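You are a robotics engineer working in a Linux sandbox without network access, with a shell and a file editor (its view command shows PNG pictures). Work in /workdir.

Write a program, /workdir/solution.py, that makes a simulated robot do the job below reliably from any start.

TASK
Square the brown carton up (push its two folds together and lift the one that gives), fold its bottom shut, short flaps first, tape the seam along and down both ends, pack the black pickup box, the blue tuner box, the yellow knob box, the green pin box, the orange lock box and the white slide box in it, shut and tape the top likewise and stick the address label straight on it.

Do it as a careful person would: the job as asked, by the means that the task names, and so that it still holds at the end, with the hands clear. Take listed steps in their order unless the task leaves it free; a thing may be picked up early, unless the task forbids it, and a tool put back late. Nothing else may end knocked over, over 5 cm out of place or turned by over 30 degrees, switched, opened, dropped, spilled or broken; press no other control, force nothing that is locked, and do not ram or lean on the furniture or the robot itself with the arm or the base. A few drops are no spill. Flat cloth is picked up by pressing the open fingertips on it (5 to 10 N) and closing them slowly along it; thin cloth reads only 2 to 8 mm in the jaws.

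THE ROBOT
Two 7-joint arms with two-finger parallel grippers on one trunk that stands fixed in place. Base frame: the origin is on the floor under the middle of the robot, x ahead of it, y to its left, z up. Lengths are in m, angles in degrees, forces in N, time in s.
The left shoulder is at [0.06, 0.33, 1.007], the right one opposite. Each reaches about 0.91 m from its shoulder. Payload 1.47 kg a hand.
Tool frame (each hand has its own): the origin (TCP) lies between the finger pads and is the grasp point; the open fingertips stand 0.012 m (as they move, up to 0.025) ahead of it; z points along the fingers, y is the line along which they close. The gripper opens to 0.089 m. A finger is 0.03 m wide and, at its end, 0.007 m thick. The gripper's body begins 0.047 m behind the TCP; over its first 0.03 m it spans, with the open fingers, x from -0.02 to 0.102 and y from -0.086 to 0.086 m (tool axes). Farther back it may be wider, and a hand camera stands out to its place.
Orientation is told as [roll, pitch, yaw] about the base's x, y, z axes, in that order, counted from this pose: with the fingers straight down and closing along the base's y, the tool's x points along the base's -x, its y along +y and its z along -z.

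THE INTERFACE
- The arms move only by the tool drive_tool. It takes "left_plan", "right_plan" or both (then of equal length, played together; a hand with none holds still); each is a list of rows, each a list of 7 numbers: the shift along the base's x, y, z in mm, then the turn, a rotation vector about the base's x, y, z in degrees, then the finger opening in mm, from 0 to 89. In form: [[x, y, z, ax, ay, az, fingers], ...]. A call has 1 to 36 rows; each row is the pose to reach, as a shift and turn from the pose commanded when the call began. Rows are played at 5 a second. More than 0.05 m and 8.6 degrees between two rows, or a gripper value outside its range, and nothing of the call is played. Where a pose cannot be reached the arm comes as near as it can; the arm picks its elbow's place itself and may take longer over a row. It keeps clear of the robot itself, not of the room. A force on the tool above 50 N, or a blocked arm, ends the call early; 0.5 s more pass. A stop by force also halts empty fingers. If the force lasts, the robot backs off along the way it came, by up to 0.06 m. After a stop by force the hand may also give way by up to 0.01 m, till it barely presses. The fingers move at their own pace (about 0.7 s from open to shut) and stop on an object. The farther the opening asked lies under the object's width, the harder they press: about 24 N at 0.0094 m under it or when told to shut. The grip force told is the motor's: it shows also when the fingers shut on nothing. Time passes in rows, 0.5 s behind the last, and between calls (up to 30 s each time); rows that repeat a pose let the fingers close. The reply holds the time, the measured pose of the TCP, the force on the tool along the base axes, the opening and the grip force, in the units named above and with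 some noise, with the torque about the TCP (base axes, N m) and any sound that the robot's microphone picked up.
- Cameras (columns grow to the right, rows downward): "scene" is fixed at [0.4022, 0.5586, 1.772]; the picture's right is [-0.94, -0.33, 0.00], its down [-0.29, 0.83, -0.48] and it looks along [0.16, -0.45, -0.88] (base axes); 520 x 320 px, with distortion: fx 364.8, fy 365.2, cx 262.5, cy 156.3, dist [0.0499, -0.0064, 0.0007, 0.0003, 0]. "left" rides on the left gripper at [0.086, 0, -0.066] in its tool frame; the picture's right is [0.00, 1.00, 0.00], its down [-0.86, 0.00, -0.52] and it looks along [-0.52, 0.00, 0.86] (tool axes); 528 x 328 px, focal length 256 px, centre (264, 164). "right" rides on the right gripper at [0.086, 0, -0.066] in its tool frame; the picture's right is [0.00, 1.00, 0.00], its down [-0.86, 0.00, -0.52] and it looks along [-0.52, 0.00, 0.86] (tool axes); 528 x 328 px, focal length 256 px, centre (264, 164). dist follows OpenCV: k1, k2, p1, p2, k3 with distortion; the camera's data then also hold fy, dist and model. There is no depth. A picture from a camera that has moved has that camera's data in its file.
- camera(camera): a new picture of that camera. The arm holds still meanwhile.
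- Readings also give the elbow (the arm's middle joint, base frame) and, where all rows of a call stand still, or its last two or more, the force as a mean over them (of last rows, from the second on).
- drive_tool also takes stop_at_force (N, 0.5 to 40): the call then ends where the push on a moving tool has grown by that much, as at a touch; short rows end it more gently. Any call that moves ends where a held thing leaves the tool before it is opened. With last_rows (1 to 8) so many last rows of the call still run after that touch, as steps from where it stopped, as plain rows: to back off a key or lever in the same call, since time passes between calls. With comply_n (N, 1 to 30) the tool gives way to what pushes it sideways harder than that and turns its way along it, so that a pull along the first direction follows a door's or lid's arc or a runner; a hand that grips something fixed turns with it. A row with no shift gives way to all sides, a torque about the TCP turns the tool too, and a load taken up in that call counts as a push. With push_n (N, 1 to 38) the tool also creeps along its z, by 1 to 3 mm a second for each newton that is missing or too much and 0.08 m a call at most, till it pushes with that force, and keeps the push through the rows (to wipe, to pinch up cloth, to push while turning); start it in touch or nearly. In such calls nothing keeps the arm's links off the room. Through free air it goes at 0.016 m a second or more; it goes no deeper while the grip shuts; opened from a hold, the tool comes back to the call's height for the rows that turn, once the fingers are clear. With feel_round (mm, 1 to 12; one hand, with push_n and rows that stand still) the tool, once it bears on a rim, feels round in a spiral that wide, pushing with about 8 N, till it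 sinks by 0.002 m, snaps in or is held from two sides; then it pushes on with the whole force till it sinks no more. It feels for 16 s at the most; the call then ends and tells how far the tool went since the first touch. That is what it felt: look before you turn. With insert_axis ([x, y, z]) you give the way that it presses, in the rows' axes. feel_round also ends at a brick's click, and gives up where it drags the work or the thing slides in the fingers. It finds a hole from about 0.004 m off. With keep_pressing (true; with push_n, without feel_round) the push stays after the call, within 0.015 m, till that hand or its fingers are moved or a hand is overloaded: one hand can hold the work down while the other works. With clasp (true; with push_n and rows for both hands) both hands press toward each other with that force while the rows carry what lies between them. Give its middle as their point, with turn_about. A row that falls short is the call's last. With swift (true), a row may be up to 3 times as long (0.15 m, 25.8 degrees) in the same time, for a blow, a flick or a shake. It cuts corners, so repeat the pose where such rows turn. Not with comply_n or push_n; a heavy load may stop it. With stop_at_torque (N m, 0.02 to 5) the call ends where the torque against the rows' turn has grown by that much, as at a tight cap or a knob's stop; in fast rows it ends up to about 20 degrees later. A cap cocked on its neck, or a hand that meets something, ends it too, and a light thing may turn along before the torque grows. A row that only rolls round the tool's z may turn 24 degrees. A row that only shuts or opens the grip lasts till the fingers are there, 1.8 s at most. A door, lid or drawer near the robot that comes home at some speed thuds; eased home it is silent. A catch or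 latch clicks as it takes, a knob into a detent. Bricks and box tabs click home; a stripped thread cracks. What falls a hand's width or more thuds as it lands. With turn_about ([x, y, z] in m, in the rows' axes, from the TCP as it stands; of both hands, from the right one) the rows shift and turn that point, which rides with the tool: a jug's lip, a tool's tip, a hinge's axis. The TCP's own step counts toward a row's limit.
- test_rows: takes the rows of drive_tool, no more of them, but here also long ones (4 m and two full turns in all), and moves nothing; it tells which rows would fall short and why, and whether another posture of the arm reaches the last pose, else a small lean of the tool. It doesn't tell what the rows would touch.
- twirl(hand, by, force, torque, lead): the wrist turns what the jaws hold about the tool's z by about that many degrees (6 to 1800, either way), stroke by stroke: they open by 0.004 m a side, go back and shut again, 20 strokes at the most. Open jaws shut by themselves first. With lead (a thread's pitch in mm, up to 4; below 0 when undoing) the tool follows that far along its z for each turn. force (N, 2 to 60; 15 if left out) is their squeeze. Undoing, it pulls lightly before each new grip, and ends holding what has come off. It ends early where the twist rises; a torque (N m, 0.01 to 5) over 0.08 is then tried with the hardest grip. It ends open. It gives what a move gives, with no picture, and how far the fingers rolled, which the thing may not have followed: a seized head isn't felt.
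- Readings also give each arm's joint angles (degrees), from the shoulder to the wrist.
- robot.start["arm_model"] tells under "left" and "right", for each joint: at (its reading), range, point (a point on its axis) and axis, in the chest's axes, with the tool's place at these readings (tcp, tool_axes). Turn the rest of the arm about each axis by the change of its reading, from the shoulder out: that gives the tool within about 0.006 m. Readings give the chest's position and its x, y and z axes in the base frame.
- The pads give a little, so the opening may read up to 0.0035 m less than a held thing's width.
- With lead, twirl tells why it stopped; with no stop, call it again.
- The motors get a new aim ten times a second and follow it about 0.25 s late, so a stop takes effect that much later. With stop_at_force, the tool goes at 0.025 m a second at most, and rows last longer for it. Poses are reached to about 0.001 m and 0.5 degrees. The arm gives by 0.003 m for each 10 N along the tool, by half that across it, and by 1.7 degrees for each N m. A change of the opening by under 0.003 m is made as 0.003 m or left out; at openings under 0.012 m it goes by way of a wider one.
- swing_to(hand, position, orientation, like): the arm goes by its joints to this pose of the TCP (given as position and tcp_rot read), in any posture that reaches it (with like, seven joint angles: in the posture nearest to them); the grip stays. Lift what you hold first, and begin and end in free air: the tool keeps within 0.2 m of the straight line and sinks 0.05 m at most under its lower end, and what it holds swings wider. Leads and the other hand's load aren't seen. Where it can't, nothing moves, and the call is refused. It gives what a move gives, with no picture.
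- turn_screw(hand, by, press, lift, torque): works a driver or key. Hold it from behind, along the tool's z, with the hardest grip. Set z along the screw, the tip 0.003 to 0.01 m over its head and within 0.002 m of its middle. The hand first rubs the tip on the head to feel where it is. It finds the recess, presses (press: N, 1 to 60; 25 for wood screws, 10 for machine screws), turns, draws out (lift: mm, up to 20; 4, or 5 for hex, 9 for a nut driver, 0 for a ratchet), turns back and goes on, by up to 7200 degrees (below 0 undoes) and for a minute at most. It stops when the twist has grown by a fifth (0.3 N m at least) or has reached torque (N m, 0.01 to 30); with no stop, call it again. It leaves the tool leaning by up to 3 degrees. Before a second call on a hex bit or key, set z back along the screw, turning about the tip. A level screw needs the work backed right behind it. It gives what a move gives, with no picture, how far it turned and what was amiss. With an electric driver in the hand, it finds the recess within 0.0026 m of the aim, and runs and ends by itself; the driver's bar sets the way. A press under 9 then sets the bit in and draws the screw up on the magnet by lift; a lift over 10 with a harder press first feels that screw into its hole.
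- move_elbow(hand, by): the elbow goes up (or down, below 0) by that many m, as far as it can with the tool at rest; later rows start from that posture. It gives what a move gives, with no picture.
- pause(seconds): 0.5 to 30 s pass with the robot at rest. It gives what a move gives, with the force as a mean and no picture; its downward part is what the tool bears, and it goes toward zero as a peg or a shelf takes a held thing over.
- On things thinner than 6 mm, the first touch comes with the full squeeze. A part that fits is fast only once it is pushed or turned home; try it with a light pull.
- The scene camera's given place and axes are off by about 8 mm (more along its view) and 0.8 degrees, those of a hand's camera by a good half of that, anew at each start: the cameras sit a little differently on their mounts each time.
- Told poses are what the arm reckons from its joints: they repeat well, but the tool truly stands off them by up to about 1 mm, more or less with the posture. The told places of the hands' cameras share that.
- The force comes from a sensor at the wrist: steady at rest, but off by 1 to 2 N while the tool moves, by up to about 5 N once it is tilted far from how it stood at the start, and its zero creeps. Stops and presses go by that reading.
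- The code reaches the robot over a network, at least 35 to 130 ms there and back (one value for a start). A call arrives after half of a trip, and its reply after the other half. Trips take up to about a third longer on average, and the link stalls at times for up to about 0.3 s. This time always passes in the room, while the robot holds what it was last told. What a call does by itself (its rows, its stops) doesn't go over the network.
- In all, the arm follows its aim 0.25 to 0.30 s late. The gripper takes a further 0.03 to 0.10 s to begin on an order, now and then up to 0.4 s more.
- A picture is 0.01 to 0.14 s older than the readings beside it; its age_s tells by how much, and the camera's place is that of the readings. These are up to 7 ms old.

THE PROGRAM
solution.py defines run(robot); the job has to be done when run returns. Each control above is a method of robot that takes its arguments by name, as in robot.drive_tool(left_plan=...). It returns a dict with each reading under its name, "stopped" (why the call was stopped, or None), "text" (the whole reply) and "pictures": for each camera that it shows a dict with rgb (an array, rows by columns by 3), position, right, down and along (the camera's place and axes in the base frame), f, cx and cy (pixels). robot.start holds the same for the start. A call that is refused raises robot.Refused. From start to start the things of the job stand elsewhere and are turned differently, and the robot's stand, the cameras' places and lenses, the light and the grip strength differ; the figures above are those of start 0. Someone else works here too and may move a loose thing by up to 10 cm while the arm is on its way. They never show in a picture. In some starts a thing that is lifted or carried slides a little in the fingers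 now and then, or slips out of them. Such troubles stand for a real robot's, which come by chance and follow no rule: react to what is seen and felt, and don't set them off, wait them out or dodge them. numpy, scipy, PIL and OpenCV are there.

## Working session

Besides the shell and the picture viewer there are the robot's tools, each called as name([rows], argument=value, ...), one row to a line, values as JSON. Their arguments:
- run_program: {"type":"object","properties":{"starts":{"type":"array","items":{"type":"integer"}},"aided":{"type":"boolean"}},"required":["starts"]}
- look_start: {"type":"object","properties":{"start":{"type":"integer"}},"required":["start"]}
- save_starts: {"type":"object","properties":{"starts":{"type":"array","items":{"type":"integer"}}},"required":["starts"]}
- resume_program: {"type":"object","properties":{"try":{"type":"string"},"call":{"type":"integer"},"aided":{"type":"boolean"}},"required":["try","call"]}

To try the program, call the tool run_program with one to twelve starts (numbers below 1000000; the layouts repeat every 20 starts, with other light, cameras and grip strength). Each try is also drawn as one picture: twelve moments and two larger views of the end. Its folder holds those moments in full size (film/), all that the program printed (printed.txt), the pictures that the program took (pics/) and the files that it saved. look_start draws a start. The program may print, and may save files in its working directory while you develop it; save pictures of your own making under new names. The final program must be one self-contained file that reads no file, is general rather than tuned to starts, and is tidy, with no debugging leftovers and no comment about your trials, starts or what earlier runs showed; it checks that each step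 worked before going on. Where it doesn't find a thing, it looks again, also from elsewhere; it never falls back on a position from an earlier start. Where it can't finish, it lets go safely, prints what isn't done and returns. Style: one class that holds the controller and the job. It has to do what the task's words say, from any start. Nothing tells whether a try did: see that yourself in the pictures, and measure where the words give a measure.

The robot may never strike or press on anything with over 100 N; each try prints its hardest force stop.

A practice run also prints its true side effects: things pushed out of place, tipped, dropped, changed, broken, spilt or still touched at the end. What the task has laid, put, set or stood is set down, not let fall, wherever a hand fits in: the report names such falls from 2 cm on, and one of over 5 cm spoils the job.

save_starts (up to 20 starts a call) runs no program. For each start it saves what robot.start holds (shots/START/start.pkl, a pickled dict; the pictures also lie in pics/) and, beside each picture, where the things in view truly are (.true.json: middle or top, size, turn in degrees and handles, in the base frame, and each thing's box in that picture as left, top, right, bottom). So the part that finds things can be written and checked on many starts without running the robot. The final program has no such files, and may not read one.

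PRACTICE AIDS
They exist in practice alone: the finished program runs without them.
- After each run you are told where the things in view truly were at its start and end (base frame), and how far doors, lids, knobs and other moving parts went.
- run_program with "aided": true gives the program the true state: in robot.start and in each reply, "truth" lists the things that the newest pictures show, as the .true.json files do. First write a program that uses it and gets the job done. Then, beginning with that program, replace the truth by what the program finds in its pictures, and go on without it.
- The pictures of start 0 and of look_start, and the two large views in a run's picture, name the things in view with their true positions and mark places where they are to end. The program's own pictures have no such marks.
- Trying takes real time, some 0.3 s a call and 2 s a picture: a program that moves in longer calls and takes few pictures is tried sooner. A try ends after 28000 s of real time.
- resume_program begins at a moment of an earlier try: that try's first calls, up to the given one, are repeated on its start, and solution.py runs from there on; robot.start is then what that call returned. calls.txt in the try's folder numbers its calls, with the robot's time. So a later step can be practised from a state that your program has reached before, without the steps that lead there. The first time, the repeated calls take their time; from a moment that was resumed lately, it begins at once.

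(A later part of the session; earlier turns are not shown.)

```bash
cd /workdir; cat eyes.py
```

```text
from sight import *

# ---------------------------------------------------------------- the things

# Each box: its size, the side that the fingers span, its place in the carton (along, across), the height
# of what it stands on there, and where and how tilted the hand holds it so as to pass between the flaps.
BOXES = {
    'black': ((0.080, 0.045, 0.032), 1, (-0.031, -0.024), 0.006, 0.004, 5),
    'blue': ((0.075, 0.045, 0.030), 1, (0.031, -0.024), 0.006, 0.004, 5),
    'yellow': ((0.052, 0.042, 0.026), 0, (0.0, 0.043), 0.004, -0.005, 26),
    'green': ((0.052, 0.036, 0.022), 0, (0.0, 0.001), 0.039, 0.0, 10),
    'orange': ((0.050, 0.040, 0.026), 0, (0.0, -0.043), 0.039, 0.004, 4),
    'white': ((0.068, 0.030, 0.030), 0, (0.0, 0.044), 0.030, 0.0, 20),
}
LABEL_HALF, FEEDER_TOP = vec(0.03, 0.038, 0.0002), TABLE + 0.0816

# The tape gun, in its own axes: x toward its nose, and z along its roller and up as it is meant to lie.
GUN_HEIGHT = TABLE + 0.029
HANDLE, HANDLE_HALF, HUB = vec(-0.0875, -0.018, 0.002), vec(0.0647, 0.0103, 0.0135), vec(0.0363, 0.0093, 0.023)
PLATE = np.array([(-39, -32, -29), (97, -47, -29), (138, -57, -29), (145, -48, -29), (67, 22, -29), (-38, 23, -29)]) / 1000
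GUN_SLABS = np.array([(HANDLE, HANDLE_HALF), (HUB * [1, 1, 0], (0.04, 0.04, 0.022)), ((0.02, -0.007, -0.0275), (0.058, 0.029, 0.001))])
GUN_HELD_AT, GUN_HELD_AXES = vec(-0.054, -0.0173, 0), frame(vec(sind(46), 0, -cosd(46)), X)


def outline_edges(points):
    """Edges, as slab_edges gives them for the handle, along a closed line on the gun."""
    starts = np.vstack([np.linspace(a, b, max(1, round(math.dist(a, b) / 0.008)), endpoint=False) for a, b in zip(points, np.roll(points, -1, 0))])
    pieces = np.roll(starts, -1, 0) - starts
    return np.zeros(len(starts), int), starts + pieces / 2 - HANDLE, pieces


GUN_RINGS = [(HUB * [1, 1, side], radius) for side in (1, -1) for radius in (0.0367, 0.0537)] + [
    (HUB + 0.004 * Z, 0.0142), (vec(0.1407, -0.051, 0.027), 0.0115)]
GUN_EDGES = [np.concatenate(parts) for parts in zip(
    slab_edges([HANDLE_HALF], 0.008), outline_edges(PLATE),
    *[outline_edges(centre + radius * level(np.linspace(0, 360, int(8 + 600 * radius), endpoint=False))) for centre, radius in GUN_RINGS])]


def gun_slabs(centres, axes):
    return centres[:, None] + GUN_SLABS[:, 0] @ axes.transpose(0, 2, 1), axes[:, None].repeat(len(GUN_SLABS), 1), GUN_SLABS[:, 1]


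def lying_gun_slabs(states):
    """A state holds the hub's x and y, and the heading."""
    axes = spin(2, np.radians(states[:, 2]))
    return gun_slabs(states * [1, 1, 0] + GUN_HEIGHT * Z - axes @ (HUB * [1, 1, 0]), axes)


def fallen_gun_slabs(handle, bar, states):
    """A state holds three turns and three shifts of the handle, in the axes bar."""
    axes = bar @ Rotation.from_euler('xyz', states[:, :3], degrees=True).as_matrix()
    return gun_slabs(handle + states[:, 3:] @ bar.T - axes @ HANDLE, axes)


def gun_seats(states):
    """Where the TCP and the tool's axes are in the gun, for slides along x, y and z and a turn between the pads."""
    return GUN_HELD_AT + states[:, :3], spin(1, np.radians(states[:, 3])) @ GUN_HELD_AXES


def held_gun_slabs(pose, states):
    at, axes = gun_seats(states)
    axes = pose[1] @ axes.transpose(0, 2, 1)
    return gun_slabs(pose[0] - np.einsum('nij,nj->ni', axes, at), axes)


def carton_spread(state, place, heading, shear, flaps):
    """How far each number of a carton's state may be off. The folds of a flat or taped carton move little, taped flaps not at all."""
    loose, shut = 0.2 if state[3] < 10 else 1, (state[4:8] == 90).all()
    return vec(place, place, heading, (0.3 if shut or state[9] else loose) * shear, *[loose * flaps * (not shut)] * 4, 0, 0)


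def top_points(block, count=12):
    centre, heading, half = block
    return centre + (half * np.dstack(np.meshgrid(*[np.linspace(-0.9, 0.9, count)] * 2, 1))) @ turn(Z, heading).T


def apart(block, other):
    """The room between a small block and another one."""
    return block_gap(np.pad(top_points(block, 5).reshape(-1, 3), ((0, 0), (0, 1))), other)


def corners(centres, axes, halves):
    return centres[:, None] + (CORNERS * halves[:, None]) @ axes.transpose(0, 2, 1)


def bounding_block(points, heading):
    local = points.reshape(-1, 3) @ turn(Z, heading)
    return turn(Z, heading) @ (local.max(0) + local.min(0)) / 2, heading, np.ptp(local, axis=0) / 2


def carton_block(state):
    centres, axes, halves = carton_slabs(state[None])
    return bounding_block(corners(centres[0], axes[0], halves), state[2])


class Eyes(Core):

    # ------------------------------------------------------------ looking

    def pictures(self, *cameras):
        arms = np.vstack([self.body(hand)[0] for hand in HANDS])
        pictures = [develop(self.robot.camera(camera=camera)['pictures'][camera], camera, arms) for camera in cameras]
        return self.corrected(pictures) if self.cameras else pictures

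    def corrected(self, pictures):
        for picture in pictures:
            error, picture['wood'] = self.cameras[picture['camera']]
            mount(picture, error)
        return pictures

    def calibrate(self, pictures):
        """Learns each camera's colour cast and how it sits on its mount."""
        woods = {camera: wood_colour([picture for picture in pictures if picture['camera'] == camera]) for camera in CAMERAS}
        for picture in pictures:
            picture['wood'] = woods[picture['camera']]
        self.cameras = {camera: (error, woods[camera]) for camera, error in mount_errors(pictures).items()}
        return self.corrected(pictures)

    def look(self, target, distance=0.36, hands=HANDS, other_way=0):
        """Pictures of the target from the hands' cameras and the scene's."""
        def path(hand, option):
            swing, elevation, roll = option
            return [view_pose(target, distance, heading_of(target - SHOULDER[hand]) + SIDE[hand] * swing, elevation, roll)]

        hands = [hand for hand in hands if hand not in self.busy]
        ways = np.roll([(25, 50), (0, 50), (25, 65), (0, 80), (0, 65), (-20, 55)], -3 * other_way, 0)
        self.enter(path, {hand: [(*way, roll) for way in ways for roll in (0, 90, -90, 180)] for hand in hands})
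        return self.pictures(*hands, 'scene')

    def survey_pictures(self):
        """Pictures of the whole bench from five sides with each hand, and the scene's least hidden one."""
        pictures, scenes = [], []
        for azimuth, elevation, roll in ((0, 80, -60), (35, 62, 60), (0, 60, 0), (-60, 65, 0), (-35, 60, 100)):
            def path(hand, _):
                target = vec(0.56, 0.08 if hand == 'left' else -0.33, TABLE)
                return [view_pose(target, 0.48, -SIDE[hand] * azimuth, elevation, -SIDE[hand] * roll)]

            self.enter(path, {hand: [0] for hand in HANDS})
            pictures += self.pictures(*HANDS)
            scenes += self.pictures('scene')
        return pictures + [max(scenes, key=lambda scene: len(wood_pixels(scene)))]

    def search(self, name, find, target, hands=HANDS):
        """What find(pictures, reach) tells, first from near the target, then from other sides and farther around it."""
        for other_way, (distance, reach) in enumerate(((0.36, 0.14), (0.45, 0.25), (None, 0.5))):
            found = find(self.look(target, distance, hands, other_way) if distance else self.survey_pictures(), reach)
            if found is not None:
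                return found
        raise RuntimeError(f'{name} is nowhere to be seen')

    def boxes(self):
        """The boxes that are still on the table."""
        return [name for name in BOXES if name in self.blocks]

    def in_the_way(self, but=None):
        """The slabs of the things that may hide another."""
        slabs = [NO_SLABS] + [(centre[None], turn(Z, heading)[None], half[None]) for name, (centre, heading, half) in self.blocks.items()
                              if name in BOXES and name != but]
        if but != 'carton' and 'carton' in self.blocks:
            slabs.append(self.panels)
        return [np.concatenate(parts) for parts in zip(*slabs)]

    # ------------------------------------------------------------ finding

    def block_fits(self, pictures, colour, ground, half, middle, reach, others):
        """Where a coloured block of these half sizes may be, within reach of a point at its height: colour, match, block."""
        found = []
        for share, spot in colour_spots(pictures, colour, ground, half, middle + 0.4 * half[2] * Z, reach, others):
            for heading in (0, 60, 120):
                match, state = fit(functools.partial(rigid_slabs, [0 * Z], [half]), pictures, vec(*spot[:2], heading, middle[2]),
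                                   vec(0.014, 0.014, 35, 0), others, leads=2)
                found.append((share, match, (state[[0, 1, 3]], wrap(state[2], 180), half)))
        return found

    def likeliest(self, found):
        share, match, block = max(found, key=lambda one: math.sqrt(one[0]) * one[1], default=(0, 0, None))
        self.scores = share, match
        return block if match > 0.33 else None

    def find_label(self, pictures, middle, reach, ground='black'):
        return self.likeliest(self.block_fits(pictures, 'white', ground, LABEL_HALF, middle, reach, NO_SLABS))

    def find_box(self, name, pictures, middle, reach):
        """Centre, heading and half sizes of a box; after a fall, it may lie on any of its faces."""
        size, found = vec(*BOXES[name][0]), []
        for half in (size[list(order)] / 2 for order in ((0, 1, 2), (0, 2, 1), (1, 2, 0))[:3 if name in self.fallen else 1]):
            found += self.block_fits(pictures, name, 'wood', half, at_height(middle, TABLE + half[2]), reach, self.in_the_way(name))
        return self.likeliest(found)

    def watch_boxes(self, pictures):
        """Finds the boxes again at whose places the pictures show the bare table."""
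        for name in self.boxes():
            own, bare = (colour_share(pictures, colour, top_points(self.blocks[name]), self.in_the_way(name)).mean() for colour in (name, 'wood'))
            if bare > own + 0.3:
                self.blocks[name] = self.find_box(name, pictures, self.blocks[name][0], (0.15, 0.15)) or self.blocks[name]

    def box_is_at(self, name, pictures, block, slack):
        """Whether the pictures show the box within slack of there."""
        centre, heading, half = block
        others = self.in_the_way(name)
        share = colour_share(pictures, name, top_points(block), others).mean()
        match, state = fit(functools.partial(rigid_slabs, [0 * Z], [half]), pictures, vec(*centre[:2], heading, centre[2]),
                           vec(2 * slack, 2 * slack, 20, 0), others, leads=2)
        self.scores = share, match, 1000 * math.dist(state[:2], centre[:2]), state[2] - heading
        return share > 0.1 and match > 0.25 and math.dist(state[:2], centre[:2]) < slack and abs(state[2] - heading) < 1500 * slack

    def best_gun(self, pictures, others, tries, **effort):
        """Centre and axes of the tape gun, from the best of the fits of each model to its guess and spread."""
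        def evidence(one):
            return edge_match(one[2], GUN_EDGES, pictures, one[1][None], BLURS[2], NO_SLABS)[0]

        found = [(*fit(model, pictures, guess, spread, others, GUN_EDGES, **effort), model) for model, guess, spread in tries]
        match, state, model = max(found, key=evidence, default=(0, None, None))
        self.scores = match,
        if match < 0.4:
            return None
        centres, axes, _ = model(state[None])
        return centres[0, 0] - axes[0, 0] @ HANDLE, axes[0, 0]

    def find_gun(self, pictures, middle, reach):
        """The tape gun as it is meant to lie, sought by its red hub."""
        others = self.in_the_way()
        spots = colour_spots(pictures, 'red', 'wood', vec(0.033, 0.033, 0), at_height(middle, GUN_HEIGHT + HUB[2]), reach, others)
        return self.best_gun(pictures, others, [(lying_gun_slabs, at_height(spot, 0), vec(0.008, 0.008, 180)) for _, spot in spots], draws=4, leads=8)

    def find_fallen_gun(self, pictures, middle):
        """The tape gun in any pose, sought by its red handle."""
        others = self.in_the_way()
        handle, along = colour_bar(pictures, 'red', 0.06, at_height(middle, TABLE + 0.155), vec(0.28, 0.28, 0.14), others)
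        models = [functools.partial(fallen_gun_slabs, handle, np.roll(frame(side * along, X + Y + Z), 1, 1)) for side in (1, -1)]
        return self.best_gun(pictures, others, [(model, vec(roll, 0, 0, 0, 0, 0), vec(30, 15, 15, 0.02, 0.01, 0.01))
                                                for model in models for roll in range(0, 360, 45)], leads=2)

    def refind_gun(self):
        """The tape gun below the right hand, if it still lies about where it was."""
        centre, axes = self.gun
        guess = at_height(centre + axes @ HUB, heading_of(axes[:, 0]))
        return self.best_gun(self.pictures('right'), NO_SLABS, [(lying_gun_slabs, guess, vec(0.008, 0.008, 4))], leads=2)

    def find_gun_seat(self):
        """How the gun sits in the right hand."""
        pictures = self.pictures('right')
        for guess in (-0.01, -0.06):
            match, slide = fit(functools.partial(held_gun_slabs, self.measured('right')), pictures, vec(guess, 0, 0.003, 0),
                               vec(0.03, 0.002, 0.014, 14), NO_SLABS, GUN_EDGES, draws=3, leads=6)
            self.scores = match,
            if match > 0.4:
                return slide
        return None

    def find_carton(self, pictures, guesses, reach):
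        """The carton's state, first tried near the guesses, then up to reach from them."""
        found = []
        for place, heading, draws, enough in ((0.035, 10, 1, 0.42), (min(reach, 0.2), 35, 14, 0.3)):
            found += [fit(carton_slabs, pictures, guess, carton_spread(guess, place, heading, 15, 30), self.in_the_way('carton'),
                          draws=draws, leads=4 + draws // 3) for guess in guesses]
            match, state = max(found, key=lambda one: one[0])
            self.scores = match, draws, *[one[0] for one in found if len(found) > 1]
            if match > enough:
                return state
        return None

    def carton_is_there(self):
        """Whether the carton matches the pictures about as well where it was last seen as anywhere near."""
        pictures = self.pictures(*CAMERAS)
        here, near = (fit(carton_slabs, pictures, self.state, carton_spread(self.state, place, heading, 6, 8),
                          self.in_the_way('carton'), leads=2)[0] for place, heading in ((0.002, 1), (0.02, 6)))
        self.scores = here, near
        return here > max(0.2, 0.8 * near)
```

```bash
cd /workdir; cat sight.py; cat shadow.py | head -120; cat mkres.py; cat lg.sh
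```

```text
from core import *
from scipy.optimize import least_squares

# ---------------------------------------------------------------- pictures

CAMERAS = (*HANDS, 'scene')
BLURS = 5, 2.5, 1.2, 0.5
NO_SLABS = np.zeros((0, 3)), np.zeros((0, 3, 3)), np.zeros((0, 3))


def develop(data, camera, arms):
    """A picture as a pinhole camera would take it, with its edges, and a mask of what the arms leave clear."""
    rgb, f, centre = np.ascontiguousarray(data['rgb']), data['f'], vec(data['cx'], data['cy'])
    if 'dist' in data:
        given, wanted = (np.array([[f, 0, centre[0]], [0, fy, centre[1]], [0, 0, 1]]) for fy in (data['fy'], f))
        rgb = cv2.undistort(rgb, given, np.array(data['dist']), None, wanted)
    place, axes = vec(*data['position']), np.column_stack([data['right'], data['down'], data['along']])
    picture = dict(camera=camera, rgb=rgb, f=f, centre=centre - 0.5, told=(place, axes), place=place, axes=axes)
    rays = sight_rays(picture, np.dstack(np.meshgrid(np.arange(rgb.shape[1]), np.arange(rgb.shape[0]))))
    clear = np.pad(np.ones(np.subtract(rgb.shape[:2], 12), bool), 6)
    for ball in arms:
        distance, radius = np.linalg.norm(ball[:3] - place), ball[3] + (0.02 if camera == 'scene' else 0.007)
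        if distance > 2 * radius:
            clear &= rays @ (ball[:3] - place) < math.sqrt(distance ** 2 - radius ** 2)
    picture.update(clear=clear, edges=edge_fields(rgb, clear))
    return picture


def edge_fields(rgb, clear):
    """For each blur, how plainly an edge runs through each pixel, as a complex number of twice its normal's angle."""
    red, green, blue = cv2.split(np.log(cv2.GaussianBlur(np.float32(rgb), (0, 0), 0.7) + 12))
    slopes = [cv2.Sobel(plane, -1, 1, 0, scale=1 / 8) + 1j * cv2.Sobel(plane, -1, 0, 1, scale=1 / 8)
              for plane in ((red + green + blue) / 3, 1.5 * (red - green), blue - green)]
    around = cv2.GaussianBlur(sum(abs(slope) ** 2 for slope in slopes), (0, 0), 2)
    field = sum(slope ** 2 for slope in slopes) / (around + 0.008 ** 2) * clear
    field = np.float32(np.dstack([field.real, field.imag]))
    return {blur: cv2.GaussianBlur(field, (0, 0), blur) * math.hypot(0.8, blur) / 2 for blur in BLURS}


def sight_rays(picture, pixels):
    flat = (pixels - picture['centre']) / picture['f']
    return unit(np.concatenate([flat, np.ones_like(flat[..., :1])], -1)) @ picture['axes'].T


def project(picture, points):
    local = (points - picture['place']) @ picture['axes']
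    return picture['centre'] + picture['f'] * local[..., :2] / np.maximum(local[..., 2:], 0.01)


def mount(picture, error):
    """Corrects the camera's told place and axes by a shift and a turn in its own axes."""
    place, axes = picture['told']
    picture.update(place=place + axes @ error[:3], axes=axes @ Rotation.from_rotvec(error[3:]).as_matrix())


def crossing(a, b, pixels_a, pixels_b):
    """Where the pixels' rays from two pictures come nearest, and by how many pixels they miss each other."""
    ray_a, ray_b, base = sight_rays(a, pixels_a), sight_rays(b, pixels_b), b['place'] - a['place']
    normal = np.cross(ray_a, ray_b)
    far_a, far_b = ((np.cross(base, ray) * normal).sum(1) / (normal ** 2).sum(1) for ray in (ray_b, ray_a))
    points = (a['place'] + far_a[:, None] * ray_a + b['place'] + far_b[:, None] * ray_b) / 2
    return points, unit(normal) @ base / np.hypot(far_a / a['f'], far_b / b['f'])


def mount_errors(pictures):
    """How each camera sits on its mount: such that rays to the same speck meet, those to the table's on the table."""
    sift, specks, pairs = cv2.SIFT_create(contrastThreshold=0.008, enable_precise_upscale=True), [], []
    for picture in pictures:
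        keys, looks = sift.detectAndCompute(cv2.cvtColor(picture['rgb'], cv2.COLOR_RGB2GRAY), np.uint8(picture['clear']))
        specks.append((np.array([key.pt for key in keys]), np.sqrt(looks / looks.sum(1, keepdims=True))))
    for i, j in zip(*np.triu_indices(len(pictures), 1)):
        likeness = specks[i][1] @ specks[j][1].T
        second, best = np.sqrt(np.maximum(2 - 2 * np.partition(likeness, -2)[:, -2:], 0)).T
        found = best < 0.8 * second
        pairs.append((pictures[i], pictures[j], specks[i][0][found], specks[j][0][likeness.argmax(1)[found]]))
    wooden = np.concatenate([sample(cv2.blur(coloured(a, 'wood'), (11, 11)), np.vstack([pixels, (0, 0)])[None])[0, :-1] > 0.9 for a, _, pixels, _ in pairs])
    spread = np.repeat([0.004, 0.007] * 2 + [0.008, 0.012], 3)

    def crossings(errors):
        for picture in pictures:
            mount(picture, (errors * spread).reshape(3, 6)[CAMERAS.index(picture['camera'])])
        return (np.concatenate(parts) for parts in zip(*(crossing(*pair) for pair in pairs)))

    def misfit(errors):
        points, miss = crossings(errors)
        return np.concatenate([miss[good] / 0.5, (points[on_table, 2] - TABLE) / 0.002, 0.5 * errors])

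    errors = np.zeros(18)
    for most, flat in ((10, 0), (3, 0), (1.5, 0.005), (1.2, 0.004)):
        points, miss = crossings(errors)
        good = (abs(miss) < most) & (abs(points[:, 2] - TABLE) < 0.3)
        on_table = good & wooden & (abs(points[:, 2] - TABLE) < flat)
        errors = least_squares(misfit, errors, loss='soft_l1', ftol=1e-4).x
    return dict(zip(CAMERAS, (errors * spread).reshape(3, 6)))


def sample(image, pixels):
    """The image's values at pixels given as n x m x 2."""
    return cv2.remap(image, np.float32(pixels), None, cv2.INTER_LINEAR)


def slab_edges(halves, spacing):
    """Points along the edges of slabs: for each its slab, and in that slab's axes its place and its piece of edge."""
    found = []
    for slab, half in enumerate(halves):
        for axis, length in enumerate(half):
            count = round(2 * length / spacing)
            for corner in CORNERS[CORNERS[:, axis] > 0] * half:
                piece = np.eye(3)[axis] * 2 * length / max(count, 1)
                found += [(slab, corner - (k + 0.5) * piece, piece) for k in range(count)]
    return [np.array(part) for part in zip(*found)]


def hidden(picture, points, slabs):
    """Which of the points lie behind one of the slabs."""
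    centres, axes, halves = slabs
    eye = np.einsum('si,sij->sj', picture['place'] - centres, axes)[:, None]
    ways = (points - picture['place']) @ axes + 1e-9
    cuts = [(side * np.maximum(halves[:, None] - 0.0004, 0) - eye) / ways for side in (-1, 1)]
    enter, leave = np.minimum(*cuts).max(2), np.maximum(*cuts).min(2)
    return ((enter < leave) & (enter < 0.998) & (leave > 0)).any(0)


def in_view(picture, points, slabs):
    """Which of the points (n x m x 3) the picture shows, clear of the arms and the slabs."""
    clear = sample(np.uint8(picture['clear']), project(picture, points)) > 0
    return clear & ~hidden(picture, points.reshape(-1, 3), slabs).reshape(clear.shape)


def edge_match(model, edges, pictures, states, blur, others):
    """For each state, how much of the pictures' edges lies along the model's, as a share of what the first state shows."""
    centres, axes, halves = model(states)
    slab, places, pieces = edges
    points, steps = (np.concatenate([part[slab == k] @ axes[:, k].transpose(0, 2, 1) for k in range(len(halves))], 1)
                     for part in (places, pieces))
    points += centres[:, slab]
    slabs = [np.concatenate(pair) for pair in zip((centres[0], axes[0], halves), others)]
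    total, length = np.zeros(len(states)), 50
    for picture in pictures:
        seen = ~hidden(picture, points[0], slabs)
        if seen.any():
            pixels = project(picture, points[:, seen])
            run = (project(picture, points[:, seen] + steps[:, seen]) - pixels) @ [1, 1j]
            field = sample(picture['edges'][blur], pixels) @ [1, -1j]
            total -= (field * run ** 2 / (abs(run) + 1e-6)).real.sum(1)
            length += abs(run[0]) @ sample(np.uint8(picture['clear']), pixels[:1])[0]
    return total / length


# The carton: half sizes between the middles of its walls and outside, and heights from the middle of its walls.
HALF_LENGTH, HALF_WIDTH, CARD = 0.1072, 0.0717, 0.0035
OUTER = vec(0.109, 0.0735)
SHORT_HINGE, LONG_HINGE, FLAP, SHUT = 0.042, 0.046, 0.070, 0.0475
OPEN = LONG_HINGE + FLAP
STATE = dict(place=slice(0, 2), heading=2, shear=3, short=slice(4, 6), long=slice(6, 8), lying=8, taped=9)
CORNERS = np.array([(x, y, z) for x in (-1, 1) for y in (-1, 1) for z in (-1, 1)])


def carton_slabs(states):
    """The carton as slabs (centres, axes, half sizes): four walls, four loose flaps and the four at its other end.

    A state holds x, y, heading, the angle between its walls, the loose flaps' angles (left, right, front, back),
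    whether it lies and whether the other end is taped. The loose flaps are on top or, if it lies, toward the robot."""
    lying, taped = states[0, 8:]
    shear, along, across = states[:, 3:4], level(states[:, 2]), level(states[:, 2] + 90)
    back, out = (Z + 0 * along, -across) if lying else (across, Z + 0 * along)
    side = cosd(shear) * along + sind(shear) * back
    height = CARD + (HALF_WIDTH - CARD / 2) * sind(shear) if lying else np.full_like(shear, SHUT if taped else OPEN)
    middle = np.hstack([states[:, :2], TABLE + height])
    walls, loose, others = [], [], []
    for k in range(4):
        sign, short = k % 2 * 2 - 1, k < 2
        length, toward = (side, along) if short else (along, side)
        normal = sign * np.cross(length, out) * (1 if short else -1)
        reach, half = (HALF_LENGTH, HALF_WIDTH) if short else (HALF_WIDTH, HALF_LENGTH)
        centre, hinge = middle + sign * (reach - CARD / 2) * toward + CARD / 2 * normal, SHORT_HINGE if short else LONG_HINGE
        walls.append((centre, np.stack([length, out, normal], -1), (half - CARD / 2, hinge, CARD / 2)))
        for slabs, end, fold in ((loose, out, states[:, 4 + k, None]), (others, -out, 90 * taped)):
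            flap = cosd(fold) * end - sind(fold) * normal
            slabs.append((centre + hinge * end + FLAP / 2 * flap, np.stack([length, flap, np.cross(length, flap)], -1),
                          (half - CARD, FLAP / 2, CARD / 2)))
    centres, axes, halves = zip(*walls, *loose, *others)
    return np.stack(centres, 1), np.stack(axes, 1), np.array(halves)


def fit(model, pictures, guess, spread, others=NO_SLABS, edges=None, draws=1, leads=4):
    """How well the model's edges match at best within about spread of the guess, and in which state.

    The first four numbers of a state are searched together, the rest one by one."""
    halves, random, body = model(guess[None])[2], np.random.default_rng(0), np.arange(len(guess)) < 4
    edges = edges or slab_edges(halves, halves.max() / 7)
    near = np.where(body, spread / draws ** (1 / 3), spread)

    def ranked(state, reach, count, blur):
        states = state + reach * np.vstack([0 * state, random.uniform(-1, 1, (count, len(state)))])
        match = np.concatenate([edge_match(model, edges, pictures, np.vstack([state, part]), blur, others)[1:]
                                for part in np.array_split(states, 1 + count // 1000)])
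        match -= 0.004 * (((states - guess) / (spread + 1e-9)) ** 2).sum(1)
        return states[np.argsort(-match)]

    def refined(state, rounds):
        for blur, share, single in rounds:
            for reach in np.diag(spread)[~body & (spread > 0)]:
                state = ranked(state, single * reach, 30, blur)[0]
            state = ranked(state, share * near * body, 200, blur)[0]
        return state

    states, found = ranked(guess, spread * body, 1500 * draws, BLURS[0]), []
    while len(found) < leads and len(states):
        found.append(refined(states[0], [(BLURS[0], 0.3, 1), (BLURS[1], 0.15, 1), (BLURS[2], 0.08, 0.3)]))
        states = states[(abs(states - states[0]) > 0.4 * near + 1e-9).any(1)]
    state = max(found, key=lambda state: edge_match(model, edges, pictures, state[None], BLURS[2], others)[0])
    state = refined(state, [(BLURS[2], 0.06, 1), (BLURS[3], 0.03, 0.1), (BLURS[3], 0.012, 0.04)])
    return edge_match(model, edges, pictures, state[None], BLURS[2], others)[0], state


WOOD = vec(170, 135, 95)


def wood_pixels(picture):
    """The colours in which the picture shows the bench's bare wood."""
    pixels = project(picture, np.dstack(np.meshgrid(np.linspace(0.35, 0.8, 60), np.linspace(-0.65, 0.4, 120), TABLE)))
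    colours = np.float32(sample(picture['rgb'], pixels)[sample(np.uint8(picture['clear']), pixels) > 0])
    red, green, blue = colours.T
    return colours[(red > 1.15 * green) & (red < 1.7 * green) & (green > 1.25 * blue) & (green < 2.3 * blue) & (red > 70)]


def wood_colour(pictures):
    """The colour of the bench in a camera's pictures, which tells its cast and the light."""
    return np.median(np.vstack([WOOD, *map(wood_pixels, pictures)]), 0)


# Ranges of hue, saturation and value, once the light's cast is taken out. Glossy black may shine grey.
COLOURS = {'black': [((0, 0, 0), (360, 1, 0.13)), ((0, 0, 0), (360, 0.4, 0.33)), ((0, 0, 0), (360, 0.16, 0.55))],
           'blue': [((195, 0.2, 0.1), (245, 1, 9))], 'yellow': [((40, 0.42, 0.25), (60, 1, 9))],
           'green': [((95, 0.18, 0.1), (175, 1, 9))], 'orange': [((10, 0.5, 0.25), (27, 1, 9)), ((10, 0.68, 0.6), (34, 1, 9))],
           'white': [((0, 0, 0.45), (360, 0.22, 9))], 'red': [((0, 0.35, 0.15), (10, 1, 9)), ((340, 0.35, 0.15), (360, 1, 9))],
           'wood': [((24, 0.25, 0.2), (42, 0.65, 9))]}


def coloured(picture, colour):
    hsv = cv2.cvtColor(np.float32(cv2.GaussianBlur(picture['rgb'], (0, 0), 0.6) / picture['wood'] * WOOD / 255), cv2.COLOR_RGB2HSV)
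    return np.float32(np.any([((hsv >= low) & (hsv <= high)).all(2) for low, high in COLOURS[colour]], 0))


def colour_share(pictures, colour, points, others):
    """For points (n x m x 3), the share of the pictures that show them in which they have that colour."""
    seen = np.array([in_view(picture, points, others) for picture in pictures])
    votes = np.array([sample(coloured(picture, colour), project(picture, points)) for picture in pictures])
    return np.float32((seen * votes).sum(0) / (seen.sum(0) + 0.3))


def colour_spots(pictures, colour, ground, half, middle, reach, others):
    """The likeliest places of a level patch of that colour and those half sizes, within reach of a point at its height."""
    step = 0.004
    grid = middle + np.dstack(np.meshgrid(*(np.arange(-size, size, step) for size in reach), 0))
    patch, around = (colour_share(pictures, name, grid, others) for name in (colour, ground))
    too_large = cv2.morphologyEx(cv2.medianBlur(patch, 5), cv2.MORPH_OPEN, np.ones((25, 25)))
    window, best, spots = step * np.dstack(np.meshgrid(*[np.arange(-20, 21)] * 2, 0)), 0, []
    for heading in range(0, 180, 15):
        outside = (abs(window @ turn(Z, heading)) - half)[..., :2].max(2)
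        inner, ring = (part / part.sum() for part in (outside < 0, (outside > 0.004) & (outside < 0.024)))
        own, beside = (cv2.filter2D(share, -1, kernel, borderType=cv2.BORDER_CONSTANT)
                       for share, kernel in ((patch - too_large, inner - ring), (around + too_large, ring)))
        best = np.maximum(best, own * (0.3 + beside))
    while len(spots) < 4 and best.max() > max(0.1, 0.5 * spots[0][0] if spots else 0):
        k = np.unravel_index(best.argmax(), best.shape)
        spots.append((best[k], grid[k]))
        best[np.linalg.norm(grid - grid[k], axis=2) < 1.5 * half.max()] = 0
    return spots


def colour_bar(pictures, colour, half_length, middle, reach, others):
    """Centre and direction of the likeliest thin bar of that colour within reach of a point."""
    random, masks = np.random.default_rng(0), [cv2.GaussianBlur(coloured(picture, colour), (0, 0), 2.5) - 0.35 for picture in pictures]
    grid = np.concatenate(middle + np.stack(np.meshgrid(*(np.arange(-size, size, 0.01) for size in reach)), -1))
    ends = grid.reshape(-1, 3)[random.choice(np.argsort(-colour_share(pictures, colour, grid, others).ravel())[:400], (8000, 2))]
    for spread in (0.004, 0.01, 0.005, 0.002):
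        ends = ends + random.normal(0, spread, ends.shape)
        bars = ends.mean(1, keepdims=True) + unit(np.diff(ends, axis=1)) * np.linspace(-half_length, half_length, 13)[:, None]
        votes = sum((in_view(picture, bars, others) * sample(mask, pixels)).sum(1) * np.linalg.norm(pixels[:, 0] - pixels[:, -1], axis=1)
                    for picture, mask in zip(pictures, masks) for pixels in [project(picture, bars)])
        ends = bars[np.argsort(-votes)[:10]][:, [0, -1]].repeat(100, 0)
    return ends[0].mean(0), unit(ends[0, 1] - ends[0, 0])


def rigid_slabs(centres, halves, states):
    """Slabs of a level thing; a state holds its x, y, heading and z."""
    axes = np.stack([level(states[:, 2]), level(states[:, 2] + 90), np.tile(Z, (len(states), 1))], -1)
    return states[:, None, [0, 1, 3]] + np.array(centres) @ axes.transpose(0, 2, 1), axes[:, None].repeat(len(halves), 1), np.array(halves)
"""Dev harness: runs the job on its own vision, logs it against the truth (if aided) and dumps the pictures."""
import sys,pickle,time,traceback,builtins; sys.path.insert(0,'/workdir')
from job import *
from dev import Dev,BOXNAMES
import eyes
np.set_printoptions(linewidth=200,suppress=True)
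class Tap:
    def __init__(s,robot): s.r=robot; s.start=robot.start if 'left_position' in robot.start else robot.pause(seconds=.5); s.Refused=robot.Refused; s.n=0; s.raw=[]; s.trace=open('trace.pkl','wb')
    def __getattr__(s,k):
        def f(**a):
            s.n+=1
            try: r=getattr(s.r,k)(**a)
            except s.Refused as e: pickle.dump((s.n,k,a,str(e)),s.trace); raise
            pickle.dump((s.n,k,a,{q:v for q,v in r.items() if q not in('pictures','truth')}),s.trace); s.trace.flush()
            if k=='camera': s.raw.append(r)
            return r
        return f
class Shadow(Dev,Job):
    quiet=False; dump=0; known={}
    def run(s,first=0): s.first=first; s.k=-1; Job.run(s)
    def insist(s,what,step):
        names=[w for w,_ in s.steps()]; s.k=names.index(what,getattr(s,'k',-1)+1) if what in names else 99
        if s.k<s.first: return True
        s.say('STEP',s.k,what); pickle.dump((s.robot.n,{k:v for k,v in s.__dict__.items() if k not in('robot','reply','lastP','lastpics','infos')}),open(f'snap{s.k:02}.pkl','wb'))
        if s.k<99 and s.k>=getattr(s,'last_step',99): raise KeyboardInterrupt
        ok=Job.insist(s,what,step)
        if not ok: s.gave_up=what
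        return ok
    def end_views(s,tag):
        path=lambda h,o:[view_pose(s.on_carton(SIDE[h]*.08,0,.02),o[0],s.heading+90+SIDE[h]*o[1],o[2],o[3])]
        s.enter(path,{h:[(d,a,e,r) for d,a,e in ((.22,70,35),(.22,55,45),(.2,45,50)) for r in (0,90,-90,180)] for h in HANDS})
        for p in s.pictures(*HANDS): cv2.imwrite(f"view_{tag}_{p['camera']}.png",p['rgb'][:,:,::-1])
        T=s.truth_of(s.lastpics); s.say('label z',T.get('address label',{}).get('centre'),'flaps',[round(t['now']) for n,t in T.items() if 'flap' in n])
    def lay_on_side(s):
        if not s.lying and not getattr(s,'viewed',0): s.viewed=1; s.end_views('bottom')
        Job.lay_on_side(s)
    def finish(s):
        if not hasattr(s,'gave_up'): s.end_views('top')
        Job.finish(s)
    def recover(s): s.mishaps=getattr(s,'mishaps',0)+1; s.say('RECOVER'); Job.recover(s)
    def refind_gun(s):
        r=Job.refind_gun(s); return s.gun_report('regun',s.lastpics,r)
    def carton_is_there(s):
        ok=Job.carton_is_there(s); P=s.lastpics; t,res=s.true_carton(P,s.state); s.keep('there',P,true=t)
        s.say('BAD'*(not ok),f'd{s.dump} there',ok,np.round(s.scores,2),'' if t is None else f'true off {((t-s.state)[:8]*[1000,1000,1,1,1,1,1,1]).round().astype(int)}'); return ok
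    def say(s,*a): print(f"#{s.robot.n} t={s.reply['clock']:.0f}",*a,flush=True)
    def pictures(s,*cams):
        arms=np.vstack([s.body(h)[0] for h in HANDS]); s.robot.raw=[]; P=Job.pictures(s,*cams)
        for p,r in zip(P,s.robot.raw):
            d=r['pictures'][p['camera']]; p['truth']={t['name']:t for t in r.get('truth',[])}
            p['raw']=dict({k:v for k,v in d.items() if k!='rgb'},camera=p['camera'],arms=arms,truth=p['truth'],png=cv2.imencode('.png',d['rgb'])[1])
        s.lastpics=P; return P
    def truth_of(s,P):
        T={}
        for p in P: T.update(p['truth'])
        s.known={**s.known,**T}; return T
    def keep(s,kind,P,**info):
        if getattr(s,'lastP',None) is not P: s.dump+=1; s.lastP=P; s.infos=[]
        s.infos.append(dict(kind=kind,blocks=dict(s.blocks),panels=getattr(s,'panels',None),state=getattr(s,'state',None),**info))
        pickle.dump(dict(clock=s.reply['clock'],infos=s.infos,cameras=s.cameras,pictures=[p['raw'] for p in P]),open(f'look{s.dump:03}.pkl','wb'))
    def report(s,what,P,r,t,period,**info):
        s.keep(what.split()[0],P,true=t,found=r,**info)
        err='NONE' if r is None else '' if t is None else f"err {(1000*(r[0]-t[0])).round(1)} {wrap(r[1]-t[1],period):.1f}"
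        bad=r is None or (t is not None and (np.linalg.norm(r[0]-t[0])>.005 or abs(wrap(r[1]-t[1],period))>4))
        s.say('BAD'*int(bad),f'd{s.dump}',what,np.round(s.scores,2),err,'' if r is None else f'at {r[0][:2].round(3)} {r[1]:.0f}'); return r
    def true(s,P,name,turned=0):
        t=s.truth_of(P).get(name)
        if t and t.get('tilt',0)>4: s.say('TILTED',name,t['tilt'])
        return t and (vec(*t['centre']),t['yaw']+turned)
    def find_label(s,P,*a): return s.report('label',P,Job.find_label(s,P,*a),s.true(P,'address label',90),180,args=a)
    def gun_report(s,what,P,r,**k): s.report(what,P,r and (r[0],heading_of(r[1][:,0])),s.true(P,'red tape gun'),360,**k); return r
    def find_gun(s,P,*a): return s.gun_report('gun',P,Job.find_gun(s,P,*a),args=a)
    def find_fallen_gun(s,P,*a):
        r=s.gun_report('fallen',P,Job.find_fallen_gun(s,P,*a),args=a); r and s.say('ZYX',Rotation.from_matrix(r[1]).as_euler('ZYX',degrees=True).round()); return r
    def find_box(s,n,P,*a): return s.report('box '+n,P,Job.find_box(s,n,P,*a),s.true(P,BOXNAMES[n]),180,name=n,args=a)
    def box_is_at(s,n,P,block,slack):
        ok=Job.box_is_at(s,n,P,block,slack); s.report(f'is_at {n} {ok}'+' BAD'*(not ok),P,block,s.true(P,BOXNAMES[n]),180,name=n,args=(block,slack)); return ok
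    def find_gun_seat(s):
        r=Job.find_gun_seat(s); P=s.lastpics; t=s.truth_of(P).get('red tape gun'); p,R,_=s.measured('right'); s.keep('seat',P,true=t,pose=s.measured('right'))
        if r is not None: at,ax=gun_seats(r[None])
        s.say('BAD'*(r is None),f'd{s.dump} seat',np.round(s.scores,2),r is not None and (r*[1000,1000,1000,1]).round(1),'w',s.width('right'),t and r is not None and f"err {(1000*(-ax[0].T@at[0]-R.T@(vec(*t['centre'])-p))).round(1)}"); return r
    def true_carton(s,P,st):
        r=[s.true_carton1(P,st,k) for k in (0,1)]; return min(r,key=lambda r:r[1]+(abs(wrap(r[0][2]-st[2]))>90)*99 if r[0] is not None else 0)
    def true_carton1(s,P,st,turned):
        T=s.truth_of(P); swap=st[9]; end='top' if swap else 'bottom'; other='bottom' if swap else 'top'
        W=['left','right','back','front'] if swap else ['left','right','front','back']
        if turned: W=[W[1],W[0],W[3],W[2]]
        names=[f'brown carton {w} wall'.replace(' front wall','') for w in W]+[f'brown carton {w} {e} flap' for e in (end,other) for w in W]
        seen=[k for k,n in enumerate(names) if n in T]; st=st.copy()
        if len(seen)<2: return None,0
        for k in range(4):
            if names[4+k] in T: st[4+k]=T[names[4+k]]['now']
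        for w,f in (('left',1),('right',1),('back',-1)):
            if f'brown carton {w} wall' in T:
                a=T[f'brown carton {w} wall']['now']; a=a if f>0 else 180-a; st[3]=180-a if swap else a
        r=least_squares(lambda v:(carton_slabs(vec(*v,*st[3:])[None])[0][0][seen]-[T[names[k]]['centre'] for k in seen]).ravel(),st[:3],x_scale=[.01,.01,1]); st[:3]=r.x
        return st,1000*abs(r.fun).max()
    def find_carton(s,P,guesses,reach):
        r=Job.find_carton(s,P,guesses,reach); t,res=s.true_carton(P,guesses[-1] if r is None else r); k=vec(1000,1000,1,1,1,1,1,1,1,1)
        s.keep('carton',P,true=t,found=r,args=(guesses,reach))
        bad=r is None or res>8 or (t is not None and (abs(r-t)*k>[4,4,2,4,12,12,12,12,1,1]).any())
        s.say('BAD'*int(bad),f'd{s.dump} carton',np.round(s.scores,2),'NONE' if r is None else (r*k).round().astype(int),'' if t is None else f"err {((r-t)*k)[:8].round().astype(int) if r is not None else (t*k).round()}",f'resid {res:.0f}'*int(res>4)); return r
def main(robot,cls=Shadow,job=lambda s:s.run()):
    out=sys.stdout; sys.stdout=open('log.txt','w',buffering=1); s=cls(Tap(robot)); t=time.time()
    try: job(s); end='gave up at '+s.gave_up if hasattr(s,'gave_up') else 'finished'
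    except KeyboardInterrupt: end='paused'
    except Exception as e: traceback.print_exc(file=sys.stdout); end=f'FAILED {e!r}'
    s.say(end); sys.stdout=out; print(end,f"mishaps {getattr(s,'mishaps',0)} call {s.robot.n} t={s.reply['clock']:.0f} real {time.time()-t:.0f} cpu {time.process_time():.0f}")

def resume(robot,snap,last=99,cls=Shadow):
    def job(s):
        n,d=pickle.load(open(snap,'rb')); k=d['k']; [d.pop(x,0) for x in ('last_step','gave_up','mishaps')]; s.__dict__.update(d); s.k=k-1; s.robot.n+=n; [setattr(s,g,(v[0],turn(Z,v[1]))) for g in ('gun','gun_place') for v in [getattr(s,g)] if v and np.ndim(v[1])==0]; s.last_step=last; s.run(k)
    main(robot,cls,job)
"""python mkres.py RUNDIR STEP [LAST]: writes a solution.py that resumes at that step; prints the call."""
import sys,pickle,glob; sys.path.insert(0,'/workdir')
d=glob.glob(f'/workdir/runs/{sys.argv[1]}*')[0]; f=f'{d}/snap{int(sys.argv[2]):02}.pkl'
open('/workdir/solution.py','w').write(f"import sys; sys.path.insert(0,'/workdir')\nimport shadow\ndef run(robot): shadow.resume(robot,{f!r},{(sys.argv[3:]+[99])[0]})\n")
print(d[9:],'call',pickle.load(open(f,'rb'))[0])
#!/bin/bash
# lg.sh RUNGLOB : the trouble lines of the logs
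for d in runs/$1*; do echo "== ${d#runs/}"; grep -a 'BAD\|Could not\|refused\|lacks\|stop:\|TILTED\|!!\|NOT \|FAILED\|Error\|posture asked\|text:' $d/log.txt | grep -av 'stops so far[^,]*, the hardest at [0-9]* N.\]' | grep -av "text: \['heard: snap'\]" | grep -av "${V:-zzzz}" | cut -c1-${W:-190} | head -${N:-9}; done
```

```bash
cd /workdir; ls runs | tail -12; for s in 76 68 72 77 78 60; do echo "== $s"; cat runs/099_start$s/printed.txt | cut -c1-200 | head -30; done; cat pm.py plain.py
```

```text
097_start59
098_start54
099_start60
099_start64
099_start68
099_start70
099_start72
099_start74
099_start76
099_start77
099_start78
099_start79
== 76
Could not tape the bottom from one end: the tape gun has slid in the fingers
Could not tape the bottom from one end: a thing slipped out of the fingers
Could not pack the black box: the black box is not at its place
Could not pack the orange box: the box is not between the fingers
Could not fold the short top flaps: the carton is not where it was
Could not fold the short top flaps: a short flap has sprung back
Could not fold the short top flaps: the carton is nowhere to be seen
Could not fold the short top flaps: the carton is nowhere to be seen
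Could not fold the short top flaps: the carton is nowhere to be seen
Could not fold the short top flaps: the carton is nowhere to be seen
Could not fold the short top flaps: the carton is nowhere to be seen
Could not fold the short top flaps: the carton is not where it was
Not done: fold the short top flaps, fold the long top flaps, tape the top from one end, put the tape gun back, give the carton a quarter turn, give the carton a quarter turn, tape the top from the oth
== 68
Could not pack the black box: a thing slipped out of the fingers
Could not fold the long top flaps: a long flap still stands up
== 72
Could not fold the long bottom flaps: a long flap still stands up
== 77
Could not fold the long top flaps: a long flap still stands up
== 78
Could not pack the orange box: the orange box is not where it was
Could not fold the long top flaps: a long flap still stands up
== 60
Could not pack the black box: the black box is not at its place
"""python pm.py RUN t0 t1 [cams] [width]: montage of a plain run's pictures between these times."""
import sys; from plain import *
run=glob.glob(f'runs/{sys.argv[1]}*')[0]; t0,t1=map(float,sys.argv[2:4]); cams=(sys.argv[4:]+['lrs'])[0]; W=int((sys.argv[5:]+[260])[0]); H=W*328//528
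ims=[]
for n,call,t,f in listing(run):
    c=f.split('_')[-1][0]
    if t0<=t<=t1 and c in cams:
        im=cv2.resize(np.uint8(255*(cv2.imread(f)/255)**.8),(W,H),interpolation=cv2.INTER_AREA); cv2.putText(im,f'{n} {c} #{call} {t:.0f}',(2,12),0,.45,(0,255,255),1); ims.append(im)
k=min(len(ims),1560//W); print(len(ims)); ims=ims[:k*(1100//H)]
while len(ims)%k: ims.append(ims[0]*0)
cv2.imwrite('m.png',np.vstack([np.hstack(ims[i:i+k]) for i in range(0,len(ims),k)]))
"""Pictures of a plain (unlogged) run."""
import glob,json
from vd import *
from eyes import *
np.set_printoptions(linewidth=200,suppress=True)
def listing(run):
    C=[l.split() for l in open(run+'/calls.txt') if 'camera' in l]
    P=[p for p in sorted((int(f.split('/')[-1].split('_')[0]),f) for f in glob.glob(run+'/pics/*.png')) if p[0]>0]
    return [(n,int(c[0]),float(c[1]),f) for c,(n,f) in zip(C,P)]
def tool(p): R=p['told'][1]@CAMERA_AXES.T; return p['told'][0]-R@CAMERA_AT,R
def pic(f):
    d=json.load(open(f[:-3]+'json')); d['rgb']=cv2.imread(f)[:,:,::-1]; c=f.split('_')[-1][:-4]; arms=[]
    if c!='scene':
        R=np.column_stack([d['right'],d['down'],d['along']])@CAMERA_AXES.T; t=d['position']-R@CAMERA_AT
        arms=[(*(t+R@(0,s*o,.024-b)),r) for o,b,r in((.025,.06,.022),(.006,.033,.015),(.001,.011,.011)) for s in(1,-1)]
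    return develop(d,c,np.array(arms))
def setup(run):
    from job import Job
    s=Job.__new__(Job); L=listing(run); s.blocks={}; s.fallen=set(); f=run+'/cal.pkl'
    if not os.path.exists(f):
        P=[pic(l[3]) for l in L[:15]]; s.calibrate([p for p in P if p['camera']!='scene']+[max([p for p in P if p['camera']=='scene'],key=lambda p:len(wood_pixels(p)))]); pickle.dump(s.cameras,open(f,'wb'))
    s.cameras=pickle.load(open(f,'rb')); F={l[0]:l[3] for l in L}
    return s,lambda *ns:s.corrected([pic(F[n]) for n in ns])
```

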